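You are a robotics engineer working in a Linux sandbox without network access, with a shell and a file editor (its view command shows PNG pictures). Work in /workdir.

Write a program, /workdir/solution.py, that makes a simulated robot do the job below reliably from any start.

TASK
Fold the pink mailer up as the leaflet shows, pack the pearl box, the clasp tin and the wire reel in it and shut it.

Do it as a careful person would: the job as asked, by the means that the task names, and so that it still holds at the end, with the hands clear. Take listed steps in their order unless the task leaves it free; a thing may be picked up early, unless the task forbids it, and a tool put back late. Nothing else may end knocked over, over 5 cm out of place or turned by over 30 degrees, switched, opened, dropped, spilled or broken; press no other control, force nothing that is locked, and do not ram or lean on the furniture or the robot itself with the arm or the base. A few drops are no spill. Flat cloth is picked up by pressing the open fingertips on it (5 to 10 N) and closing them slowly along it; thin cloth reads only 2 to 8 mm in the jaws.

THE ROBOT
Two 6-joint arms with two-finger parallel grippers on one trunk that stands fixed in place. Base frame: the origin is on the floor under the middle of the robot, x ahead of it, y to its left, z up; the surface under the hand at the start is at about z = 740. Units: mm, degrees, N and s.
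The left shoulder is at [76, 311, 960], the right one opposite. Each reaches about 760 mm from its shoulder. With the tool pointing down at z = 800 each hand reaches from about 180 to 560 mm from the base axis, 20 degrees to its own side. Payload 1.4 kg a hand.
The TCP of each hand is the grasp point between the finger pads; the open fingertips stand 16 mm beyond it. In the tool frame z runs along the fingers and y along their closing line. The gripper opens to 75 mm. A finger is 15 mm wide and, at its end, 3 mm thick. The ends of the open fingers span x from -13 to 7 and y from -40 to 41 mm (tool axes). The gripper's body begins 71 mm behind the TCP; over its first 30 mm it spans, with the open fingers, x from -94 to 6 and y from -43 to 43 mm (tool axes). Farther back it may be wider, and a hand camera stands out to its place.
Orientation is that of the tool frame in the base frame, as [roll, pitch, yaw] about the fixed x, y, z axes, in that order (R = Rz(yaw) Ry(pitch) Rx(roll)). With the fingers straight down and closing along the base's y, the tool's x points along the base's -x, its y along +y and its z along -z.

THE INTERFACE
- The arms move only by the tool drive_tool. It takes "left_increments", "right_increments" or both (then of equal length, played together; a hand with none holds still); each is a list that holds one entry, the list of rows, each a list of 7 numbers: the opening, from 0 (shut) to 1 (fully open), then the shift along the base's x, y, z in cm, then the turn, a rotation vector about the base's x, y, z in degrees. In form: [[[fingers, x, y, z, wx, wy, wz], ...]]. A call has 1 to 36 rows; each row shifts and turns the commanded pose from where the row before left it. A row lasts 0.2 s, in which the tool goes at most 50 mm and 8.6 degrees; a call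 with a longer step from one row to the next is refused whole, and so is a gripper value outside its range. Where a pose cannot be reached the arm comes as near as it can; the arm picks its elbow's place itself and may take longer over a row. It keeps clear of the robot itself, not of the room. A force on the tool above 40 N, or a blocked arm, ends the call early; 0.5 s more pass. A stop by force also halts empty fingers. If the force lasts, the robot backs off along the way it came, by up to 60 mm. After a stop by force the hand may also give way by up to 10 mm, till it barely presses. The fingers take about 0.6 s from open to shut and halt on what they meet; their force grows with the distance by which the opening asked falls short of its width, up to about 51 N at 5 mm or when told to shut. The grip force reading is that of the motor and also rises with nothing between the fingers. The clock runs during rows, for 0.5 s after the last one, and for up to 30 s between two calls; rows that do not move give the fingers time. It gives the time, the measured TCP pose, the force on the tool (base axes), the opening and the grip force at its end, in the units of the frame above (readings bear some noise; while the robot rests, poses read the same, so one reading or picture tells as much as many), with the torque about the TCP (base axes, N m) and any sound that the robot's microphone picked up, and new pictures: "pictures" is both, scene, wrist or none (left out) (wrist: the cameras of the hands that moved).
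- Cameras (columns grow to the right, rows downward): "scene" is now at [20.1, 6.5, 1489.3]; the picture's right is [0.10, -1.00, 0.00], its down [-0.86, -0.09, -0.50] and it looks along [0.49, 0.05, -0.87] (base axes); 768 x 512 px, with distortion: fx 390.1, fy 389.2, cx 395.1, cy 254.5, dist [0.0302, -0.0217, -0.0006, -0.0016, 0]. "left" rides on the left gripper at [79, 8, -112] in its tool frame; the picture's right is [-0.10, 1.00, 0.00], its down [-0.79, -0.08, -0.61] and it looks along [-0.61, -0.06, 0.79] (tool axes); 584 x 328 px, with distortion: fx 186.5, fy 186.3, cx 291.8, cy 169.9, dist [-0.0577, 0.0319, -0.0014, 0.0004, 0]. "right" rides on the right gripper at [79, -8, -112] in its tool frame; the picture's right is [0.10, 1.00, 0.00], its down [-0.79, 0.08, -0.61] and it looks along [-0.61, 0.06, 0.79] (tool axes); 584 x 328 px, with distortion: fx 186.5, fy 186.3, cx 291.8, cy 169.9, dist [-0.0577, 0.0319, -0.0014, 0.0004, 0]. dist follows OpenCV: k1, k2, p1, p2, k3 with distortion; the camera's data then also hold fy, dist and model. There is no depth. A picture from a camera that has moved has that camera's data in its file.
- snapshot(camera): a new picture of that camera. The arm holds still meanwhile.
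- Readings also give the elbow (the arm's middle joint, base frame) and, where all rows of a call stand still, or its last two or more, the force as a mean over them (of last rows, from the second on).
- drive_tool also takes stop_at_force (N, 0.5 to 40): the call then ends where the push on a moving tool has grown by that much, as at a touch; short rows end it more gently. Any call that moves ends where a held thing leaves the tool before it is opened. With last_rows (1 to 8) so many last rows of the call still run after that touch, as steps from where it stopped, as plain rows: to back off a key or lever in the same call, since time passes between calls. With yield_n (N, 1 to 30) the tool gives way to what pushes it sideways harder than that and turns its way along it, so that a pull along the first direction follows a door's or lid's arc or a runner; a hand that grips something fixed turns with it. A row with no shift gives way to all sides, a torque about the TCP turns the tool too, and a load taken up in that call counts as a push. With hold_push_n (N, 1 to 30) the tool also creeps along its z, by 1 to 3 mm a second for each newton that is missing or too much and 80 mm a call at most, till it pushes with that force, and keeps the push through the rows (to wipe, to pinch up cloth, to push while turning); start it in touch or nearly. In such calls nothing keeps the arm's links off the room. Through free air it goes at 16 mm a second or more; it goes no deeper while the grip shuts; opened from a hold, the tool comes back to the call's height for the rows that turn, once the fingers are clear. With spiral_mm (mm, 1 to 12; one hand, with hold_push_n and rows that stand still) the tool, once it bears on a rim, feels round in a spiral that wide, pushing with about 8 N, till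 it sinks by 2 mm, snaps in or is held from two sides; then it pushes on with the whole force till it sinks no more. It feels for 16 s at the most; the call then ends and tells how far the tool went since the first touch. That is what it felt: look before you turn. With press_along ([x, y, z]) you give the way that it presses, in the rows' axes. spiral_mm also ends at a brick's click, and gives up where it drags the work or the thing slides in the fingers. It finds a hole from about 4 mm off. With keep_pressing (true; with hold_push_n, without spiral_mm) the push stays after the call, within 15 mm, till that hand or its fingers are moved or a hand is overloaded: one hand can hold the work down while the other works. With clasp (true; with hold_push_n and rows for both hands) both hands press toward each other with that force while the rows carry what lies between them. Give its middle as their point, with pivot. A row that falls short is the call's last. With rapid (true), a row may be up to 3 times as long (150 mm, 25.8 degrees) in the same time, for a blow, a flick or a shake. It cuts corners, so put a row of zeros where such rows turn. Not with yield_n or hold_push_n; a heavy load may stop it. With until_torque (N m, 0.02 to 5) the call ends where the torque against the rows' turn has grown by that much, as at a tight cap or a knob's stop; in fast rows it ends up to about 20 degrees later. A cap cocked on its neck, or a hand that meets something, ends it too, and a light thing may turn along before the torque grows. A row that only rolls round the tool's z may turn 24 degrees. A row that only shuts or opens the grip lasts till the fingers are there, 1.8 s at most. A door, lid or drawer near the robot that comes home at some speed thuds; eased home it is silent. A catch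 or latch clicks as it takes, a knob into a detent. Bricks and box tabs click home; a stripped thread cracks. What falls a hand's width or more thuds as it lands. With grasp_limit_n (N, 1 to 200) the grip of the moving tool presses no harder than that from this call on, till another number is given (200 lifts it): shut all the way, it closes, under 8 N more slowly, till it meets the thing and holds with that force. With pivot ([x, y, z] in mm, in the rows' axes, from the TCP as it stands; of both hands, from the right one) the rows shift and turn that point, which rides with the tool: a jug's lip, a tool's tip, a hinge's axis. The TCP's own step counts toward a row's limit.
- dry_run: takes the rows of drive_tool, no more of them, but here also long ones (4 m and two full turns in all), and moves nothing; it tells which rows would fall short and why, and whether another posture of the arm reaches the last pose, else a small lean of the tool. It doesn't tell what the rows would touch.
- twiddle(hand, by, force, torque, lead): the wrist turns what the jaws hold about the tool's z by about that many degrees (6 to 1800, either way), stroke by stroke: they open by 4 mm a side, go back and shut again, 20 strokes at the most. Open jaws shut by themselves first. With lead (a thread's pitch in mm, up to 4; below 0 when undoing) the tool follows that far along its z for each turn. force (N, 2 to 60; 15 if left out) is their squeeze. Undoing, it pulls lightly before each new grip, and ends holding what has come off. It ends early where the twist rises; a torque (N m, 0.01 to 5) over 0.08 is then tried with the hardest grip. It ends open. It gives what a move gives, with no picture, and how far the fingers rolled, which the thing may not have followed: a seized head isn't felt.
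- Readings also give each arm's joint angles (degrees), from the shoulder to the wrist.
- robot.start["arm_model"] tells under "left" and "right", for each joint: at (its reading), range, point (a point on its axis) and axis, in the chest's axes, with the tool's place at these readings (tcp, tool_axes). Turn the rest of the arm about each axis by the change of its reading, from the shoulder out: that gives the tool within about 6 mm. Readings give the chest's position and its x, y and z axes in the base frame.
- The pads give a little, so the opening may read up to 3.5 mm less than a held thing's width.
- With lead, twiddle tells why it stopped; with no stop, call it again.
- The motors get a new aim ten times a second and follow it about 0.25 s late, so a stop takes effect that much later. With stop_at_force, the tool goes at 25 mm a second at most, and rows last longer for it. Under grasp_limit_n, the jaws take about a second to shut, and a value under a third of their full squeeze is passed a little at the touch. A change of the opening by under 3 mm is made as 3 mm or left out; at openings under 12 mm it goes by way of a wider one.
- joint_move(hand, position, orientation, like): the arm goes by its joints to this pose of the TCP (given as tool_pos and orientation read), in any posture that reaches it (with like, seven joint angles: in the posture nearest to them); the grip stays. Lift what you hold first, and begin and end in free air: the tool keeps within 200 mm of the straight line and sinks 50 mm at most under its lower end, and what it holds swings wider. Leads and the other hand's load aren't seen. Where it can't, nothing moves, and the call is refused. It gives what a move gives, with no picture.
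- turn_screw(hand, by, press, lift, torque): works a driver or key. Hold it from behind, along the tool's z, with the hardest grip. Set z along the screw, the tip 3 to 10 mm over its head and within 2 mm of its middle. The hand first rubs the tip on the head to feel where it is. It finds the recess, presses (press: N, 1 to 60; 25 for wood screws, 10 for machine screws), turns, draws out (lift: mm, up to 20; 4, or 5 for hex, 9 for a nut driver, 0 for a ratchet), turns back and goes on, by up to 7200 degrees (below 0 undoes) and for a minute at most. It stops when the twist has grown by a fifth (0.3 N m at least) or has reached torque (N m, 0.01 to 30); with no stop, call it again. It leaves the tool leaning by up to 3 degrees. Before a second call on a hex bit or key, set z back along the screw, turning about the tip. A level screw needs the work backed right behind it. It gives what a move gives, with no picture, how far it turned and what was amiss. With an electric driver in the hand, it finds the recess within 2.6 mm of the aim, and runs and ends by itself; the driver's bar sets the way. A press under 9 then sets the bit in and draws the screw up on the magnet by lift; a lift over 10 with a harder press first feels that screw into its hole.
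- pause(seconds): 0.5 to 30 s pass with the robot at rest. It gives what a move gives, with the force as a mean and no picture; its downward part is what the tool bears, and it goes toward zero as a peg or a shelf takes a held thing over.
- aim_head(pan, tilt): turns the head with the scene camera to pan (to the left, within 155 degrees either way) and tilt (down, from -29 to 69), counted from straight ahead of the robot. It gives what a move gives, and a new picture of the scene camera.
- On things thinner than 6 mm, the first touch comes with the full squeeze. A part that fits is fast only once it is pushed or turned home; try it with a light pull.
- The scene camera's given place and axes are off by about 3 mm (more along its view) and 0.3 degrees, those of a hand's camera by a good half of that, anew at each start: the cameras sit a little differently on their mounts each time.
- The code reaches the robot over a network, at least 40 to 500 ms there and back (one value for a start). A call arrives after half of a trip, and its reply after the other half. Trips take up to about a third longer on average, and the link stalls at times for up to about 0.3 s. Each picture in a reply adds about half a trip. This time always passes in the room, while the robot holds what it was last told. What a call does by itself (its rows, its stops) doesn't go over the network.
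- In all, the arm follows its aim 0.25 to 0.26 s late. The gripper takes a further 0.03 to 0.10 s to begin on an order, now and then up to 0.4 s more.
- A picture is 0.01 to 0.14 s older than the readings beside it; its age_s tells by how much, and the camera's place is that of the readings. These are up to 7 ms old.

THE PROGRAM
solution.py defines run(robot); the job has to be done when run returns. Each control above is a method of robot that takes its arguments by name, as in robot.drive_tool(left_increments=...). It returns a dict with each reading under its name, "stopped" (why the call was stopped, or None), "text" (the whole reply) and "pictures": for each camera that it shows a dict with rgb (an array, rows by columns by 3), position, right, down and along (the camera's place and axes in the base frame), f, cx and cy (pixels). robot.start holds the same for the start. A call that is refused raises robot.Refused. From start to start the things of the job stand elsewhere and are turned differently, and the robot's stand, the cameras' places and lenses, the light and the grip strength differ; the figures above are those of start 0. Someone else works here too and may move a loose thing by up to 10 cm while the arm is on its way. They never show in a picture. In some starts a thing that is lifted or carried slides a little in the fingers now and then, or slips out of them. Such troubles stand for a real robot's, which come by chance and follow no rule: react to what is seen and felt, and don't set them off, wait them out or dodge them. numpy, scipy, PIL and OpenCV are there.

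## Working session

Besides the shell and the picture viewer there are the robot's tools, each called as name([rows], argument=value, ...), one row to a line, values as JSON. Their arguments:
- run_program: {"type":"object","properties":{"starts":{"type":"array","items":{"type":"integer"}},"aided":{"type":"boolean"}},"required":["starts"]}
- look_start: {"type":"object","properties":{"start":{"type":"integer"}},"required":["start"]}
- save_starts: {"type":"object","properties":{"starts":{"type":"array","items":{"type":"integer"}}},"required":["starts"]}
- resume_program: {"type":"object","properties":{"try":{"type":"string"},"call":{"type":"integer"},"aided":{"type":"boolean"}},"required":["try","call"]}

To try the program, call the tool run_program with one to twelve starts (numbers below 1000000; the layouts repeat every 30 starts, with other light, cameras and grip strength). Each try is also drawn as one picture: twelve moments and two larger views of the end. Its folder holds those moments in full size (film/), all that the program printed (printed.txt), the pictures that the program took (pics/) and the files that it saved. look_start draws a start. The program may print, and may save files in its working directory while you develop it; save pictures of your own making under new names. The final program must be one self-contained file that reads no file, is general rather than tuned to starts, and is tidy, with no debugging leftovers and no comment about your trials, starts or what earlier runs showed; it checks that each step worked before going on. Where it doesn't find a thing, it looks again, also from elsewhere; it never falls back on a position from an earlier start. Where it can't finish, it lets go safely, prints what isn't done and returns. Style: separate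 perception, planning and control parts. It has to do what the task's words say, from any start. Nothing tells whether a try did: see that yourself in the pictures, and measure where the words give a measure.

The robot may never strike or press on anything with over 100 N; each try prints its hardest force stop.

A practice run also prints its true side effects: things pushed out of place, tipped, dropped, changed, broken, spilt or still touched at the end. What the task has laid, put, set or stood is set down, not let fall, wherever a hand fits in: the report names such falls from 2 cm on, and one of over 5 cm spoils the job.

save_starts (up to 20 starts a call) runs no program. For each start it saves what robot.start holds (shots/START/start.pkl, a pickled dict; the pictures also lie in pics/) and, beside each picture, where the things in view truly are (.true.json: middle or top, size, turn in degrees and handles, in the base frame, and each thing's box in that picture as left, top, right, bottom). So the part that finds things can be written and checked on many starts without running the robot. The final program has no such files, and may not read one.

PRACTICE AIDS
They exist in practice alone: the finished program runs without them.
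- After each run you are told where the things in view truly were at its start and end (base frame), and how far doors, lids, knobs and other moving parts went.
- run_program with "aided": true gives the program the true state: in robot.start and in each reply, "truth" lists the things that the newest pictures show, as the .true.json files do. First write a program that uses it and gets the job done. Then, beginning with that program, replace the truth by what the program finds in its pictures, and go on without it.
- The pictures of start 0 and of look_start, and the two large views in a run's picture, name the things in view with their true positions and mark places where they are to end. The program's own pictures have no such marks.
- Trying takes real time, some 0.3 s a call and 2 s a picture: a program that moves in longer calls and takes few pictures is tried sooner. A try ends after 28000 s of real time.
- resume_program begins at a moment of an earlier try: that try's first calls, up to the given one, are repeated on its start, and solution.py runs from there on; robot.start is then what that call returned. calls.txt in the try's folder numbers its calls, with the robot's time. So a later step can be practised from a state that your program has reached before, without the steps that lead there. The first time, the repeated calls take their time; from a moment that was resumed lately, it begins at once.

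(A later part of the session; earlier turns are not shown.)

```bash
cd /workdir; cat src/f_control.py; cat dev/h.py; cat dev/mk.sh
```

```text
# ======================================================================================
# Control
# ======================================================================================

@dataclass
class Goal:
    """Where the fingertips are to be, how far apart, and the force that they are to exert.

    The force acts at `contact`, a point in the frame of the fingertips.
    """
    pose: Pose
    gap: float = 0.0
    force: np.ndarray = field(default_factory=lambda: np.zeros(3))
    contact: np.ndarray = field(default_factory=lambda: np.zeros(3))

    def towards(self, other, share):
        def mix(a, b):
            return a + share * (np.asarray(b, float) - a)
        return Goal(self.pose.towards(other.pose, share), other.gap,
                    mix(self.force, other.force), mix(self.contact, other.contact))

    def seen_from(self, frame):
        """This goal, given in a frame, in the coordinates that the frame is given in."""
        return replace(self, pose=frame @ self.pose, force=frame.R @ self.force)


class Hand:
    """State of one arm: what it was last told and what it last read."""

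    MOST_LAG, MOST_TWIST = 106.0, 20.5    # aimed farther off than this, an arm counts as blocked

    def __init__(self, side, reply):
        self.side = side
        self.model = ArmModel(side)
        self.read(reply)
        self.aim, self.trim = self.q.copy(), np.zeros(6)
        self.goal = Goal(self.tip, self.gap)

    def read(self, reply):
        orientation = Rotation.from_euler("xyz", reply[self.side + "_orientation"], degrees=True)
        self.tcp = Pose(vec(*reply[self.side + "_tool_pos"]), orientation.as_matrix())
        self.q = self.model.read_joints(self.tcp)
        self.gap = min(reply[self.side + "_finger_gap"], FULL_GAP)
        self.force = -vec(*reply[self.side + "_force"])

    @property
    def tip(self):
        return self.model.tip(self.q - UNSEEN_FLEX * (self.aim - self.q))

    def forget_aim(self):
        """After a stop the robot goes on from where it stands, not from where it was sent."""
        self.aim = self.q.copy()
        self.trim = np.zeros(6)
        self.goal = Goal(self.tip, self.goal.gap)

    def aim_for(self, goal):
        q = self.model.joints(goal.pose)
        wind_up = (1 + UNSEEN_FLEX) * self.model.wind_up(q, goal.force, goal.pose.apply(goal.contact))
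        slack = self.model.read_tcp(q).inverse() @ self.model.read_tcp(q + wind_up)
        wind_up /= max(1.0, np.linalg.norm(slack.p) / self.MOST_LAG,
                       np.linalg.norm(turn_vector(slack.R)) / self.MOST_TWIST)
        return np.clip(q + wind_up, JOINT_LOW + 2, JOINT_HIGH - 2)


class Motion:
    """Moves the two soft arms along goals for their true fingertips."""

    ROW_TIME, MAX_ROWS = 0.2, 36

    def __init__(self, robot):
        self.robot = robot
        self.hands = {side: Hand(side, robot.start) for side in SIDES}
        self.reply = robot.start

    def __getitem__(self, side):
        return self.hands[side]

    def _rows(self, hand, aims):
        """Rows of drive_tool that lead through these (joint aim, gap) pairs."""
        rows, before = [], hand.model.read_tcp(hand.aim)
        for q, gap in aims:
            after = hand.model.read_tcp(q)
            shift, spin = after.p - before.p, turn_vector(after.R @ before.R.T)
            parts = int(max(np.linalg.norm(shift) / 48, np.linalg.norm(spin) / 8.4)) + 1
            rows += [[float(v) for v in (gap / FULL_GAP, *shift / parts / 10, *spin / parts)]] * parts
            before = after
        return rows

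    def _play(self, aims, rest=0, **options):
        rows = {side: self._rows(self[side], aims[side]) for side in aims}
        count = max(len(r) for r in rows.values()) + rest
        for side, r in rows.items():
            r += [[r[-1][0]] + [0.0] * 6] * (count - len(r))
            self[side].aim = aims[side][-1][0]
        for first in range(0, count, self.MAX_ROWS):
            self.reply = self.robot.drive_tool(
                **{side + "_increments": [r[first:first + self.MAX_ROWS]] for side, r in rows.items()},
                **options)
            for hand in self.hands.values():
                hand.read(self.reply)
            if self.reply["stopped"] or "short" in self.reply["text"]:
                for side in SIDES if self.reply["stopped"] else rows:
                    self[side].forget_aim()
                return False
        return True

    def move(self, paths, speed=120.0, rest=0, keep_trim=False, **options):
        """Leads the hands along straight lines through lists of goals, in step with each other."""
        aims = {side: [] for side in paths}
        for index in range(max(len(goals) for goals in paths.values())):
            legs = {side: (self[side].goal, goals[min(index, len(goals) - 1)])
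                    for side, goals in paths.items()}
            length = max(max(np.linalg.norm(b.pose.p - a.pose.p),
                             3 * np.linalg.norm(turn_vector(b.pose.R @ a.pose.R.T)),
                             3 * np.linalg.norm(b.force - a.force)) for a, b in legs.values())
            count = int(length / (speed * self.ROW_TIME)) + 1
            for side, (a, b) in legs.items():
                aims[side] += [(self[side].aim_for(a.towards(b, (k + 1) / count)), b.gap)
                               for k in range(count)]
                self[side].goal = b
        for side, path in aims.items():
            hand, old_trim = self[side], self[side].trim
            if not keep_trim:
                last_leg = path[-1][0] - (path[-3][0] if len(path) > 2 else hand.aim - old_trim)
                hand.trim = JOINT_FRICTION * np.tanh(last_leg / 0.5)
            aims[side] = [(q + old_trim + (hand.trim - old_trim) * (k + 1) / len(path), gap)
                          for k, (q, gap) in enumerate(path)]
        return self._play(aims, rest, **options)

    def travel(self, goals, **options):
        """Takes the hands through free air to one goal each, joint by joint."""
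        for _ in range(3):
            arrived = self._swing(goals, **options)
            astray = [side for side in goals if np.abs(self[side].aim - self[side].q).max() > 1.2]
            for side in astray:
                self[side].forget_aim()
            if not arrived or not astray:
                break
        return arrived

    def _swing(self, goals, **options):
        ends = {side: self[side].aim_for(goal) for side, goal in goals.items()}
        count = int(max(np.linalg.norm((ends[side] - self[side].aim) * vec(1.4, 1.4, 1.3, 1.2, 1, 1))
                        for side in goals) / 7) + 2
        shares = np.linspace(0, 1, count + 1)[1:]
        shares = (shares + shares ** 2 * (3 - 2 * shares)) / 2
        aims = {}
        for side, goal in goals.items():
            hand, way = self[side], ends[side] - self[side].aim
            hand.goal, hand.trim = goal, JOINT_FRICTION * np.tanh(way / 0.5)
            aims[side] = [(hand.aim + s * (way + hand.trim), goal.gap) for s in shares]
        return self._play(aims, **options)

    def settle(self, *sides, tolerance=1.2, tries=3, ignore=None):
        """Trims the aims till the fingertips are at their goals, but for the direction `ignore`."""
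        for _ in range(tries):
            aims = {}
            for side in sides:
                hand = self[side]
                tip, goal = hand.tip, hand.goal.pose
                miss, twist = goal.p - tip.p, turn_vector(goal.R @ tip.R.T)
                if ignore is not None:
                    miss = miss - ignore * (miss @ ignore)
                if np.linalg.norm(miss) > tolerance or np.linalg.norm(twist) > tolerance:
                    step = hand.model.joints(Pose(tip.p + miss, goal.R)) - hand.model.joints(tip)
                    step *= min(1.0, 4.0 / np.abs(step).max())
                    hand.trim = hand.trim + step
                    aims[side] = [(hand.aim + step / 2, hand.goal.gap), (hand.aim + step, hand.goal.gap)]
            if not aims:
                return
            self._play(aims)

    def set_gap(self, gaps, limit=None):
        """Opens or shuts the fingers where the hands stand, and waits for them."""
        for side, gap in gaps.items():
            self[side].goal = replace(self[side].goal, gap=gap)
        options = {} if limit is None else {"grasp_limit_n": limit}
        self._play({side: [(self[side].aim, gap)] for side, gap in gaps.items()}, rest=3, **options)


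import pickle, base64
np.set_printoptions(precision=1, suppress=True, linewidth=200)
def short(n):
    n=n[12:]
    return 'tuck' if 'tuck' in n else n
def abbr(n): return ''.join(w[0] for w in n.split()).upper() if ' ' in n else n
def things(r):
    t=r.get('truth',[])
    return t['things'] if isinstance(t,dict) else t
class Spy:
    def __init__(s,robot,n=0): s.robot=robot; s.start=robot.start; s.Refused=robot.Refused; s.n=n; s.log=[]; s.tag=''; s.ang={}; s.items={}; s.fresh=set(); s.M=None; s.m=None; s.x=None; s.take(robot.start)
    def take(s,r):
        seen={}
        for x in things(r):
            if x['name']=='pink mailer': s.M=Pose(vec(*x['centre'][:2],740),turn(EZ*x['yaw'])); s.raw=(x['centre'],x['yaw'],x['tilt'])
            elif 'now' in x: s.ang[short(x['name'])]=x['now']; seen[short(x['name'])]=x
            elif 'pink' not in x['name']: s.items[x['name']]=x
        if not seen or s.M is None: return
        s.fresh=set(seen); ax=lambda n: s.M.R.T@vec(*seen[n]['axis'])
        def tilt(n,e):
            u=ax(n)*(-1 if 'right' in n else 1)*e; return np.degrees(np.arctan2(u[2],u[1]*e))
        def put(n,v):
            if n not in s.fresh and len(v): s.ang[n]=float(np.mean(v)); s.fresh.add(n)
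        for end,e in END_SIGN.items(): put(end+' wall',[tilt(n,e) for n in seen if n.endswith(end+' ear')])
        if 'back wall' in s.fresh: put('lid',[wrap(tilt(n,1)-s.ang['back wall']) for n in seen if 'wing' in n])
    def __getattr__(s,k):
        def f(**kw):
            r=getattr(s.robot,k)(**kw); s.n+=1; s.take(r)
            s.log.append(dict(n=s.n,tag=s.tag,call=k,r=dict(r),errors={h:s.m[h].model.errors.copy() for h in SIDES} if s.m else None,state=s.x.state() if s.x else None))
            odd=[x for x in r['text'].split('\n') if not x.startswith(('left_','right_','chest','head','time_s','left joints','right joints','stops so far'))]
            if odd and k!='snapshot': print('   !',s.n,' | '.join(odd)[:260])
            return r
        return f
    def save(s): pickle.dump(s.log,open('log.pkl','wb'))
class X:
    """experiment helper, all in the mailer frame"""
    def __init__(s,robot,start=None,state=None):
        s.spy=Spy(robot); s.m=Motion(s.spy); s.spy.m=s.m; s.M=s.spy.M; s.held=None; s.spy.x=s
        if state:
            d=pickle.loads(base64.b64decode(state)); s.spy.n=d['n']; s.spy.ang=dict(d['ang'],**s.spy.ang); s.M=Pose(*d['M']); s.spy.M=s.spy.M or s.M
            if 'held' in d: h,g,way=d['held']; s.held=(h,Goal(Pose(g[0],g[1]),*g[2:]),way)
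            for h in SIDES:
                a=s.m[h]; a.model.errors,a.aim,a.trim,g=d[h]; a.goal=Goal(Pose(g[0],g[1]),*g[2:])
        else:
            for h in SIDES: s.m[h].model.errors=np.array(CALIB[start][h]); s.m[h].forget_aim()
    def ckpt(s,name): print('CKPT',name,s.spy.n)
    def state(s):
        d=dict(n=s.spy.n,ang=s.spy.ang,M=(s.M.p,s.M.R))
        if s.held: h,g,way=s.held; d['held']=(h,(g.pose.p,g.pose.R,g.gap,g.force,g.contact),way)
        for h in SIDES: a=s.m[h]; g=a.goal; d[h]=(a.model.errors,a.aim,a.trim,(g.pose.p,g.pose.R,g.gap,g.force,g.contact))
        return base64.b64encode(pickle.dumps(d)).decode()
    def W(s,h,g):
        w=g.seen_from(s.M); mg=s.m[h].model.margin(w.pose)
        if mg<2: print('   MARGIN',h,g.pose.p,s.m[h].model.joints(w.pose))
        return w
    def move(s,left=None,right=None,**kw): return s.m.move({h:[s.W(h,g) for g in (p if isinstance(p,list) else [p])] for h,p in ((LEFT,left),(RIGHT,right)) if p is not None},**kw)
    def travel(s,left=None,right=None,**kw): return s.m.travel({h:s.W(h,g) for h,g in ((LEFT,left),(RIGHT,right)) if g is not None},**kw)
    def goal(s,h): return s.m[h].goal.seen_from(s.M.inverse())
    def tip(s,h): return s.M.inverse()@s.m[h].tip
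    def sync(s): s.see(); s.M=s.spy.M
    def see(s,*cams):
        for c in cams or ('scene',): s.spy.snapshot(camera=c)
    def show(s,tag,*hs):
        o=f'{s.spy.n} {tag}:'
        for h in hs:
            t=s.tip(h); g=s.goal(h); o+=f' {h[0]} {t.p} e{t.p-g.pose.p} r{turn_vector(t.R@g.pose.R.T)} F{s.M.R.T@s.m[h].force} g{s.m[h].gap}'
        print(o,'\n     ',*[int(v) for v in s.spy.raw[0][:2]],*[int(v) for v in s.spy.raw[1:]],' '.join(f'{abbr(k)}{v:.0f}'+'?'*(k not in s.spy.fresh) for k,v in sorted(s.spy.ang.items()) if abs(v)>1.5))
def park(x,*hs):
    x.m.travel({h:Goal(Pose(vec(270,-SIGN[h]*400,930),tool_axes(-EZ,-EX)),0) for h in hs})
# usage: mk.sh experiment.py [checkpoint file | run call]
cd /workdir
if [ -n "$3" ]; then python3 -c "
import pickle,glob
L=pickle.load(open(glob.glob('runs/$2_*/log.pkl')[0],'rb')); print([e for e in L if e['n']==$3][0]['state'],end='')" > /tmp/state.txt; F=/tmp/state.txt; else F=$2; fi
{ cat src/a_geom.py src/b_arm.py src/c_mailer.py src/f_control.py dev/h.py; echo "CALIB=$(cat dev/calib.txt)"; if [ -n "$F" ]; then echo "STATE='$(cat $F)'"; else echo STATE=None; fi; cat dev/steps.py dev/$1; } > solution.py
python3 -m py_compile solution.py
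```

```bash
cd /workdir; sed -n 1,300p dev/steps.py
```

```text
STARTS= {8: [394.0, -21.0], 27: [449.0, -20.0], 15: [456.0, -76.0]}
def slant(h,azimuth,elevation,roll=0):
    s=SIGN[h]; z=vec(-s*sin(azimuth)*cos(elevation),cos(azimuth)*cos(elevation),-sin(elevation))
    side=vec(-s*cos(azimuth),-sin(azimuth),0); below=vec(s*sin(azimuth)*sin(elevation),-cos(azimuth)*sin(elevation),-cos(elevation))
    return tool_axes(z,below*cos(roll)+side*sin(roll))
def pressing(R,press,most=0.2):
    z=R[:,2]; hor=vec(z[0],z[1],0)/max(-z[2],0.1); n=np.linalg.norm(hor)
    return press*(hor*min(1,most/max(n,1e-6))-EZ)
def G(p,R,gap=0,force=(0,0,0),contact=(0,0,0)): return Goal(Pose(vec(*p),R),gap,vec(*force),vec(*contact))
def pinch_lift(x,h,edge,out,length,R0,upto=42,press=17,grip=8,off=0,tilt=3,wait=3,trace=False):
    gap=min(75,length+off+8); mid=edge-out*(length+off-gap/2); axis=np.cross(out,EZ)
    P=Pose(mid,R0).turned(axis*-tilt,mid)
    s=np.sign(P.R[:,1]@-out); B=vec(0,s*gap/2,0)
    x.travel(**{h:Goal(P.shifted(EZ*60),gap)})
    x.move(**{h:Goal(P.shifted(EZ*7),gap)}); x.m.settle(h)
    x.move(**{h:[Goal(P,gap,contact=B),Goal(P,gap,pressing(P.R,press,0.15),B*0.6)]},speed=60,keep_trim=True)
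    x.m.set_gap({h:0},limit=grip)
    g=x.m[h].gap; P=Pose(x.tip(h).p,P.R); B=vec(0,s*(g/2+2),0); piv=P.apply(B)
    def at(a,f): Q=P.turned(axis*a,piv); return Goal(Q,0,pressing(Q.R,f,0.15),B)
    if trace:
        x.see(h); x.show('shut',h)
        for a in np.linspace(0,upto,6)[1:]: x.move(**{h:at(a,press)},keep_trim=True,speed=70,pictures='wrist'); x.show(f'{a:.0f}',h)
        x.spy.pause(seconds=wait)
    else: x.move(**{h:[at(a,press) for a in np.linspace(0,upto,6)[1:]]},keep_trim=True,speed=70,rest=wait*5)
    print('pinch',g,x.m[h].gap,x.m[h].force)
    gap=min(75,x.m[h].gap+12); a=upto*0.7; Q=P.turned(axis*a,piv)
    x.move(**{h:[at(a,4),Goal(Q.shifted(EZ*2),gap),Goal(Q.shifted(EZ*5),gap),Goal(Q.shifted(-Q.R[:,2]*30+EZ*10),gap),Goal(Pose(mid+EZ*75,R0),gap)]},keep_trim=True,speed=80)
def hold(x,h,at,R,press=16,gap=0,up=90):
    P=Pose(vec(*at,3),R)
    x.travel(**{h:Goal(P.shifted(-R[:,2]*up+EZ*30),gap)}); x.move(**{h:[Goal(P.shifted(-R[:,2]*up*0.3+EZ*6),gap),Goal(P.shifted(EZ*6),gap)]}); x.m.settle(h,tolerance=2)
    x.move(**{h:[Goal(P.shifted(-EZ),gap),Goal(P,gap,pressing(R,press,0.1))]},speed=80,keep_trim=True); x.show('hold',h)
def unhold(x,h,up=90):
    P=x.tip(h); g=x.goal(h).gap; x.move(**{h:[Goal(P,g),Goal(P.shifted(EZ*8),g),Goal(P.shifted(-P.R[:,2]*up+EZ*30),g)]},speed=100)
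def behind(name,ang,point,R,rest=0,lift=4.5,gap=0,lean=0):
    pan=PANELS[name]; P=Mailer(None).folded(ang).placements()[name]; a=ang[name]
    width=np.ptp(pan.outline@pan.axis); r=(vec(*point,0)-pan.crease)@pan.outward
    f=0.026*width*max(0,a-max(rest,0.52*a))/r
    return Goal(Pose(P.apply(vec(*point,-lift)),R),gap,P.R[:,2]*f+P.R@pan.outward*f*np.tan(np.radians(lean)))
def edge_goal(name,ang,point,R,radial,extra=0,gap=0,shift=(0,0,0),rest=0,low=1.0):
    pan=PANELS[name]; P=Mailer(None).folded(ang).placements()[name]; a=ang[name]
    width=np.ptp(pan.outline@pan.axis); r=(vec(*point,0)-pan.crease)@pan.outward
    f=0.026*width*max(0,a-max(rest,0.45*a))/r+extra
    return Goal(Pose(P.apply(vec(*point,-low))+vec(*shift),R),gap,P.R[:,2]*f-P.R@pan.outward*radial)
def ratchet(x,h,edge,out,length,R0,stages=((7,3),(13,2),(22,1),(42,3)),press=17,grip=8,off=0,tilt=3,trace=False):
    gap=min(75,length+off+8); mid=edge-out*(length+off-gap/2); axis=np.cross(out,EZ)
    P=Pose(mid,R0).turned(axis*-tilt,mid)
    s=np.sign(P.R[:,1]@-out); B=vec(0,s*gap/2,0)
    x.travel(**{h:Goal(P.shifted(EZ*60),gap)})
    x.move(**{h:Goal(P.shifted(EZ*7),gap)}); x.m.settle(h)
    x.move(**{h:[Goal(P,gap,contact=B),Goal(P,gap,pressing(P.R,press,0.15),B*0.6)]},speed=60,keep_trim=True)
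    piv=Pose(x.tip(h).p,P.R).apply(B); piv[2]=2
    def at(a,f,g,share=1):
        Q=Pose(piv,turn(axis*a)@P.R); b=vec(0,s*g/2,0); return Goal(Pose(Q.apply(-b),Q.R),0,pressing(Q.R,f,0.15),b*share)
    for k,(upto,wait) in enumerate(stages):
        x.move(**{h:at(0,press,length+off,0.6)},keep_trim=True,rest=5,grasp_limit_n=grip); g=x.m[h].gap+2
        if trace: x.see(h); x.show('shut',h)
        x.move(**{h:[at(a,press,g) for a in np.linspace(0,upto,4)[1:]]},keep_trim=True,speed=70,rest=wait*5)
        if trace: x.see(h); x.show(f'up {upto}',h)
        if k==len(stages)-1: break
        x.move(**{h:[replace(at(upto,press,gap),gap=gap)]},keep_trim=True,rest=2)
        x.move(**{h:[replace(at(0,press,gap,0.6),gap=gap)]},keep_trim=True,speed=70)
    gap=min(75,x.m[h].gap+12); a=upto*0.7; Q=at(a,4,g).pose
    x.move(**{h:[at(a,4,g),Goal(Q.shifted(EZ*2),gap),Goal(Q.shifted(EZ*5),gap),Goal(Q.shifted(-Q.R[:,2]*30+EZ*10),gap),Goal(Pose(mid+EZ*75,R0),gap)]},keep_trim=True,speed=80)
def pinch2(x,h,edge,out,length,R0,angles,press=17,grip=8,off=0,tilt=3,inward=3,wait=3,trace=False):
    gap=min(75,length+off+8); mid=edge-out*(length+off-gap/2); axis=np.cross(out,EZ)
    P=Pose(mid,R0).turned(axis*-tilt,mid)
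    s=np.sign(P.R[:,1]@-out); B=vec(0,s*gap/2,0); side=pressing(R0,press,0.15)
    x.travel(**{h:Goal(P.shifted(EZ*60),gap)})
    x.move(**{h:Goal(P.shifted(EZ*7),gap)}); x.m.settle(h)
    x.move(**{h:[Goal(P,gap,contact=B),Goal(P,gap,side,B*0.6)]},speed=60,keep_trim=True)
    piv=Pose(x.tip(h).p,P.R).apply(B); piv[2]=2
    def at(a,f,g,share=1):
        Q=Pose(piv,turn(axis*a)@P.R); b=vec(0,s*g/2,0); return Goal(Pose(Q.apply(-b),Q.R),0,(side-out*inward)*f/press,b*share)
    x.move(**{h:at(0,press,length+off,0.6)},keep_trim=True,rest=5,grasp_limit_n=grip); g=x.m[h].gap+2
    if trace:
        x.see(h); x.show('shut',h)
        for a in angles:
            x.move(**{h:at(a,press,g)},keep_trim=True,speed=70,pictures='wrist'); x.show(f'{a:.0f} grip {x.spy.log[-1]["r"][h+"_gripper_force"]}',h)
            if x.m[h].gap<g-15: break
        x.spy.pause(seconds=wait)
    else: x.move(**{h:[at(a,press,g) for a in angles]},keep_trim=True,speed=70,rest=wait*5)
    print('pinch',g-2,x.m[h].gap,x.m[h].force)
    gap=min(75,x.m[h].gap+12); a=angles[-1]*0.7; Q=at(a,4,g).pose
    x.move(**{h:[at(a,4,g),Goal(Q.shifted(EZ*2),gap),Goal(Q.shifted(EZ*5),gap),Goal(Q.shifted(-Q.R[:,2]*30+EZ*10),gap),Goal(Pose(mid+EZ*75,R0),gap)]},keep_trim=True,speed=80)
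def front_goal(a,X0=35,rest=20,aim=(0,25)):
    W='front wall'; e=np.interp(a,(20,90,150),(76,72,62)); R=tool_axes(vec(-0.15,cos(e),-sin(e)),EX)
    P=Mailer(None).folded({W:a}).placements()[W]; M=4.94*max(0,a-max(rest,0.6*(a-12)))
    if a<80:
        edge=P.apply(vec(X0,-119.5,-1.5)); p=edge+R[:,2]*16-EY*5.5; F=EY*M/(63*sin(a)); c=(0,0,-16)
    else:
        p=P.apply(vec(X0,-104,-4.5)); F=P.R[:,2]*M/47.5; c=(0,0,0)
    F=F+EX*F[1]*(aim[0]-X0)/max(aim[1]-p[1],80)
    return G(p,R,0,F,c)
def front_wall(x,top=152,trace=True):
    h=RIGHT
    hold(x,LEFT,(0,25),slant(LEFT,100,60,90))
    g=front_goal(20); s=Goal(g.pose.shifted(-EY*14+EZ*0))
    x.travel(right=Goal(s.pose.shifted(EZ*70))); x.move(right=s); x.m.settle(h,tolerance=2)
    for seq in ((20,30,45),(60,75,90),(105,120,135),(145,top)):
        x.move(right=[front_goal(a) for a in seq],speed=70)
        if trace: x.see(); x.show(f'{seq[-1]}',h)
    x.m.settle(h); x.spy.pause(seconds=8); x.see(); x.show('held',h,LEFT)
    g=front_goal(90,rest=90)
    x.move(right=[front_goal(a,rest=88) for a in (135,120,105,90)]+[Goal(g.pose.shifted(-EY*15)),Goal(g.pose.shifted(-EY*15+EZ*60))],speed=80); x.see(); x.show('off',h)
    unhold(x,LEFT)
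def back_goal(a,rest=0,Xs=None,lean=0):
    T=(0,15,30,40,50,62,90,102,120,135,150)
    X=np.interp(a,T,(104,102,99,92,84,80,76,74,72,70,70)) if Xs is None else Xs
    Y=np.interp(a,T,(92,93,94,94,95,96,99,100,102,104,104))
    az=np.interp(a,T,(86,85,82,84,84,88,95,98,106,110,110)); el=np.interp(a,T,(36,35,30,25,22,19,18,22,30,38,42))
    g=behind('back wall',{'back wall':a},(X,Y),slant(RIGHT,az,el,90),rest=rest,lean=-lean)
    g.force=g.force+Mailer(None).folded({'back wall':a}).placements()['back wall'].R[:,2]*25*cos(a)/40
    return g
def back_wall1(x,trace=True):
    h=RIGHT
    hold(x,LEFT,(15,-12),slant(LEFT,50,70,-40))
    R=slant(h,86,36,90)
    x.travel(right=G((180,92,70),R)); x.move(right=G((156,92,8),R)); x.m.settle(h)
    x.move(right=[G((140,92,8),R),G((120,92,8),R,0,(-0.5,0,0.7)),G((106,92,9),R,0,(-0.5,0,1.2))],speed=40,keep_trim=True)
    if trace: x.see(); x.show('under',h)
    for seq in ((15,30),(40,50),(62,75),(90,102)):
        x.move(right=[back_goal(a) for a in seq],speed=70)
        if trace: x.see(); x.show(f'{seq[-1]}',h)
    x.spy.pause(seconds=4)
    g=back_goal(50,60,80)
    x.move(right=[back_goal(a,60) for a in (90,75,62)]+[g,Goal(g.pose.shifted(EX*90+EZ*15))],speed=80); x.see(); x.show('off',h)
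    unhold(x,LEFT)
def back_wall2(x,top=152,trace=True):
    h=RIGHT
    hold(x,LEFT,(-160,-15),slant(LEFT,90,45,0),gap=70)
    g=back_goal(48,60,80)
    x.travel(right=Goal(g.pose.shifted(EX*90+EZ*15))); x.move(right=g); x.m.settle(h,tolerance=2)
    for seq in ((62,75,90),(102,112,122),(135,145,top)):
        x.move(right=[back_goal(a,58,lean=22) for a in seq],speed=70)
        if trace: x.see(); x.show(f'{seq[-1]}',h)
    x.m.settle(h); x.spy.pause(seconds=8); x.see(); x.show('held',h,LEFT)
    g=back_goal(75,88)
    x.move(right=[back_goal(a,88,lean=22) for a in (135,120,105,90)]+[g,Goal(g.pose.shifted(EX*100+EZ*15))],speed=80); x.see(); x.show('off',h)
    unhold(x,LEFT)
def pinch3(x,h,edge,out,length,R0,stages=((22,3),(50,4)),press=17,grip=12,off=7,tilt=3,inward=5,trace=False):
    gap=min(75,length+off+7); mid=edge-out*(length+off-gap/2); axis=np.cross(out,EZ)
    P=Pose(mid,R0).turned(axis*-tilt,mid)
    s=np.sign(P.R[:,1]@-out); B=vec(0,s*gap/2,0); side=pressing(R0,press,0.15)
    x.travel(**{h:Goal(P.shifted(EZ*60),gap)})
    def at(a,f,g,share=1,inw=1):
        Q=Pose(piv,turn(axis*a)@P.R); b=vec(0,s*g/2,0); return Goal(Pose(Q.apply(-b),Q.R),0,(side-out*inward*inw)*f/press,b*share)
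    for k,(upto,wait) in enumerate(stages):
        x.move(**{h:Goal(P.shifted(EZ*7),gap)}); x.m.settle(h)
        x.move(**{h:[Goal(P,gap,contact=B),Goal(P,gap,side,B*0.6)]},speed=60,keep_trim=True)
        piv=Pose(x.tip(h).p,P.R).apply(B); piv[2]=2
        x.move(**{h:at(0,press,length+off,0.6)},keep_trim=True,rest=7,grasp_limit_n=grip); g=x.m[h].gap+2
        piv=Pose(x.tip(h).p,P.R).apply(vec(0,s*g/2,0)); piv[2]=2
        if trace: x.see(h); x.show('shut',h)
        angles=np.linspace(0,upto,int(upto/8)+2)[1:]
        if trace:
            for a in angles:
                x.move(**{h:at(a,press,g)},keep_trim=True,speed=70,pictures='wrist'); x.show(f'{a:.0f} grip {x.spy.log[-1]["r"][h+"_gripper_force"]}',h)
                if x.m[h].gap<g-20: break
            x.spy.pause(seconds=wait)
        else: x.move(**{h:[at(a,press,g) for a in angles]},keep_trim=True,speed=70,rest=wait*5)
        print('pinch',g-2,x.m[h].gap,x.m[h].force)
        a=upto*0.6; Q=at(a,4,g).pose
        x.move(**{h:[at(a,8,g),replace(at(a,4,g,inw=0),gap=gap),Goal(Q.shifted(EZ*5),gap)]},keep_trim=True,speed=80,rest=1)
    x.move(**{h:[Goal(Q.shifted(-Q.R[:,2]*30+EZ*10),gap),Goal(Pose(mid+EZ*75,R0),gap)]},keep_trim=True,speed=80)
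def bp(r,f,X,az,el,F=0):
    return G((X,56.5+r*cos(f),1.5+r*sin(f)),slant(RIGHT,az,el,90),0,(0,-F*sin(f),F*cos(f)))
def drag(x,h,at,target,press=9,gap=75,roll=None,speed=70,el=80):
    """target: (cx,cy,yaw) world"""
    T=Pose(vec(target[0],target[1],740),turn(EZ*target[2])); M=x.M
    d=wrap(target[2]-np.degrees(np.arctan2(M.R[1,0],M.R[0,0])))
    a=M.apply(vec(*at,3)); b=T.apply(vec(*at,3))
    def g(s,f=press,dz=0):
        R=turn(EZ*d*(s-0.5))@tool_axes(-EZ,-EX); R=turn(EZ*(roll or 0))@R
        return Goal(Pose(a+(b-a)*s+EZ*dz,R),gap,-EZ*f)
    x.m.travel({h:g(0,0,70)}); x.m.move({h:[g(0,0,6)]}); x.m.settle(h,tolerance=2)
    x.m.move({h:[g(0,0,-1),g(0)]},speed=60,keep_trim=True)
    p0=x.m[h].tip
    x.m.move({h:[g(s) for s in np.linspace(0,1,6)[1:]]},speed=speed,keep_trim=True)
    p1=x.m[h].tip
    print('drag',d,'hand moved',p1.p-p0.p,turn_vector(p1.R@p0.R.T),'want',b-a,'F',x.m[h].force)
    x.m.move({h:[Goal(p1,gap),Goal(p1.shifted(EZ*10),gap),Goal(p1.shifted(EZ*70),gap)]},speed=80)
GRIPS=[vec(s*a,b,3) for s in (-1,1) for a,b in ((120,-88),(120,88),(130,0),(110,185))]
def yaw_of(M): return np.degrees(np.arctan2(M.R[1,0],M.R[0,0]))
def station(x,y,yaw): return Pose(vec(x,y,740),turn(EZ*yaw))
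def between(M,T,s,c=vec(0,50,0)):
    R=turn(EZ*s*wrap(yaw_of(T)-yaw_of(M)))@M.R
    return Pose(M.apply(c)*(1-s)+s*T.apply(c)-R@c,R)
def upright(h,p,el):
    d=unit((p-vec(60,-300*SIGN[h],0))*vec(1,1,0)); return tool_axes(d*cos(el)-EZ*sin(el),-d)
def ease(model,P):
    q=model.joints(P); pts=model.chain(q)[0]
    return min(model.margin(P),q[2]-40,(P.apply(vec(76,0,-127))[0]-180)/3,(pts[4][0]-180)/3)
def plan_shove(models,M,T,edge,skip=()):
    for share in (1,0.8,0.65,0.5,0.4,0.3,0.2):
        path=[between(M,T,s*share) for s in np.linspace(0,1,6)]; opts={h:{} for h in SIDES}
        for h in SIDES:
            for i,g in enumerate(GRIPS):
                if i in skip: continue
                pts=np.array([P.apply(g) for P in path])
                if pts[:,0].min()<max(edge+45,285): continue
                for el in (88,80,72,64):
                    R=upright(h,pts.mean(0),el)
                    if min(ease(models[h],Pose(p,R)) for p in pts)>12: opts[h][i]=(pts,R,el); break
        best=None
        for i,(a,Ra,ea) in opts[LEFT].items():
            for j,(b,Rb,eb) in opts[RIGHT].items():
                if (a[:,1]-b[:,1]).min()<170: continue
                sc=min(ea,eb)+0.1*min(np.linalg.norm(a[0]-b[0]),300)
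                if best is None or sc>best[0]: best=(sc,share,{LEFT:(a,Ra),RIGHT:(b,Rb)},(i,j,ea,eb))
        if best: return best
def shove(x,T,edge=190,press=5,mu=0.7,skip=()):
    b=plan_shove({h:x.m[h].model for h in SIDES},x.M,T,edge,skip); P=b[2]
    def G2(h,k,dz=0,f=0,drag=0):
        pts,R=P[h]; d=pts[min(k+1,5)]-pts[max(k-1,0)]
        return Goal(Pose(pts[k]+EZ*dz,R),0,f*(drag*d/max(np.linalg.norm(d),3)-EZ))
    x.m.travel({h:G2(h,0,70) for h in SIDES}); x.m.move({h:[G2(h,0,6)] for h in SIDES}); x.m.settle(*SIDES,tolerance=2)
    x.m.move({h:[G2(h,0,-1),G2(h,0,0,press),G2(h,0,0,press,mu)]+[G2(h,k,0,press,mu) for k in range(1,6)] for h in SIDES},speed=70,keep_trim=True)
    print('shove',b[1],b[3],'want',between(x.M,T,b[1]).p[:2],round(yaw_of(between(x.M,T,b[1]))),*[f'{h[0]} e{x.m[h].tip.p-x.m[h].goal.pose.p} F{x.m[h].force}' for h in SIDES])
    E={h:Pose(x.m[h].tip.p,P[h][1]) for h in SIDES}
    x.m.move({h:[Goal(E[h],0,-EZ*press),Goal(E[h].shifted(EZ*5)),Goal(E[h].shifted(EZ*70))] for h in SIDES},speed=80)

def back_wall1(x,trace=True):
    h=RIGHT
    hold(x,LEFT,(15,-12),slant(LEFT,50,70,-40))
    g=bp(133,3.3,160,70,30)
    x.travel(right=Goal(g.pose.shifted(EZ*60))); x.move(right=g); x.m.settle(h)
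    x.move(right=bp(133,3.3,122,70,30,0.3),speed=40,keep_trim=True)
    if trace: x.see(); x.show('under',h)
    for w in [(128,13,105,75,24,0.7),(105,24,84,82,20,1.5),(75,34,78,86,20,2.5),(56,45,76,88,20,3.5),(52,62,76,92,22,4.5),(50,80,74,98,30,5.2),(50,96,72,104,38,6)]:
        x.move(right=bp(*w),speed=60)
        if trace: x.see(); x.show(str(w),h)
    x.spy.pause(seconds=4)
    g=bp(52,45,76,88,25)
    x.move(right=[bp(50,80,74,98,30,2),bp(52,62,76,92,25,0.5),g,Goal(g.pose.shifted(EX*90+EZ*15))],speed=80); x.see(); x.show('off',h)
    unhold(x,LEFT)
def back_goal(a,rest=56,r=69,X=70,lean=8):
    T=(40,62,90,102,120,135,150)
    az=np.interp(a,T,(86,90,96,98,104,106,106)); el=np.interp(a,T,(21,21,23,26,32,38,42))
    n=vec(0,-sin(a),cos(a)); u=vec(0,cos(a),sin(a))
    M=4.94*max(0,a-max(rest,0.55*(a-12)))+25*cos(a)*(a>rest)+18*max(0,a-140)
    return G(vec(X,56.5,1.5)+u*r-n*4.5,slant(RIGHT,az,el,90),0,(n-u*np.tan(np.radians(lean)))*M/r)
def back_wall2(x,top=150,trace=True):
    h=RIGHT
    hold(x,LEFT,(-152,-12),slant(LEFT,90,43,0),gap=70)
    g=back_goal(40)
    x.travel(right=Goal(g.pose.shifted(EX*100+EZ*15))); x.move(right=g); x.m.settle(h,tolerance=2)
    for seq in ((62,75,90),(102,112,122),(135,143,top)):
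        x.move(right=[back_goal(a) for a in seq],speed=50)
        if trace: x.see(); x.show(f'{seq[-1]}',h)
    x.m.settle(h); x.spy.pause(seconds=8); x.see(); x.show('held',h,LEFT)
    g=back_goal(75,88)
    x.move(right=[back_goal(a,88) for a in (135,120,105,90)]+[g,Goal(g.pose.shifted(EX*100+EZ*15))],speed=80); x.see(); x.show('off',h)
    unhold(x,LEFT)
def hold_path(x,h,way,R,press=16,gap=0):
    P=Pose(vec(*way[-1],3),R)
    x.travel(**{h:Goal(Pose(vec(*way[0]),R),gap)}); x.move(**{h:[Goal(Pose(vec(*p),R),gap) for p in way[1:-1]]+[Goal(P.shifted(EZ*6),gap)]}); x.m.settle(h,tolerance=2)
    x.move(**{h:[Goal(P.shifted(-EZ),gap),Goal(P,gap,pressing(R,press,0.1))]},speed=80,keep_trim=True); x.show('hold',h)
def unhold_path(x,h,way):
    P=x.tip(h); g=x.goal(h).gap; x.move(**{h:[Goal(P,g),Goal(P.shifted(EZ*8),g)]+[Goal(Pose(vec(*p),P.R),g) for p in way[-2::-1]]},speed=100)
def back_wall(x,top=150,trace=True):
    h=RIGHT; way=[(0,-14,80),(0,-14)]
    hold_path(x,LEFT,way,slant(LEFT,0,35,-90),press=15)
    g=bp(133,3.3,160,70,30)
    x.travel(right=Goal(g.pose.shifted(EZ*60))); x.move(right=g); x.m.settle(h)
    x.move(right=bp(133,3.3,122,70,30,0.3),speed=40,keep_trim=True)
    if trace: x.see(); x.show('under',h)
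    x.move(right=[bp(*w) for w in [(128,13,105,75,24,0.7),(105,24,84,82,20,1.5),(75,34,78,86,20,2.5),(56,45,76,88,20,3.5),(52,62,76,92,22,4.2),(50,80,74,96,26,4.5),(50,92,72,98,30,4.5)]],speed=60,rest=10)
    if trace: x.see(); x.show('first',h)
    g=back_goal(32,r=54)
    x.move(right=[back_goal(a,50,r=60) for a in (80,60,45)]+[g],speed=80); x.m.settle(h,tolerance=2); x.see(); x.show('off',h)
    for seq in ((50,62,75,90),(102,112,122),(135,143,top)):
        x.move(right=[back_goal(a,48,r=54) for a in seq],speed=60)
        if trace: x.see(); x.show(f'{seq[-1]}',h)
    x.m.settle(h); x.spy.pause(seconds=8); x.see(); x.show('held',h,LEFT)
    g=back_goal(75,88,r=54)
    x.move(right=[back_goal(a,88,r=54) for a in (135,120,105,90)]+[g,Goal(g.pose.shifted(EX*100+EZ*15))],speed=80); x.see(); x.show('off',h)
    unhold_path(x,LEFT,way)
def front_goal(a,X0=45,rest=20,aim=(-15,18)):
    W='front wall'; e=np.interp(a,(20,90,150),(76,64,46)); R=tool_axes(vec(-0.15,cos(e),-sin(e)),EX)
    P=Mailer(None).folded({W:a}).placements()[W]; M=4.94*max(0,a-max(rest,0.6*(a-12)))+18*max(0,a-140)
    if a<80:
        edge=P.apply(vec(X0,-119.5,-1.5)); p=edge+R[:,2]*16-EY*5.5; F=EY*M/(63*sin(a)); c=(0,0,-16)
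    else:
        p=P.apply(vec(X0,-106,-4.5)); F=P.R[:,2]*M/49.5; c=(0,0,0)
    F=F+EX*F[1]*(aim[0]-X0)/max(aim[1]-p[1],80)*0.5
    return G(p,R,0,F,c)
def front_wall(x,top=150,trace=True):
    h=RIGHT; way=[(-60,-20,110),(-15,-5,20),(-15,18)]
    hold_path(x,LEFT,way,slant(LEFT,82,55,0))
    g=front_goal(18); s=Goal(g.pose.shifted(-EY*14+EZ*0))
    x.travel(right=Goal(s.pose.shifted(EZ*70))); x.move(right=s); x.m.settle(h,tolerance=2)
    for seq in ((20,30,45),(60,75,90),(105,120,135),(143,top)):
        x.move(right=[front_goal(a) for a in seq],speed=70)
        if trace: x.see(); x.show(f'{seq[-1]}',h)
    x.m.settle(h); x.spy.pause(seconds=8); x.see(); x.show('held',h,LEFT)
    g=front_goal(90,rest=90)
    x.move(right=[front_goal(a,rest=88) for a in (135,120,105,90)]+[Goal(g.pose.shifted(-EY*15)),Goal(g.pose.shifted(-EY*15+EZ*60))],speed=80); x.see(); x.show('off',h)
    park(x,RIGHT); unhold_path(x,LEFT,[(-60,0,110),(-15,5,20),(-15,18)])
LIFT=[(133,10,108,70,27,0.5),(133,20,108,72,20,0.8),(133,20,106,74,11,0.8),(125,20,72,76,11,0.9),(100,28,70,80,13,1.4),(76,38,70,84,16,2.3),(56,52,70,87,19,3.4),(54,70,70,92,22,4),(54,88,70,96,25,4.3)]
def back_wall1(x,trace=True):
```

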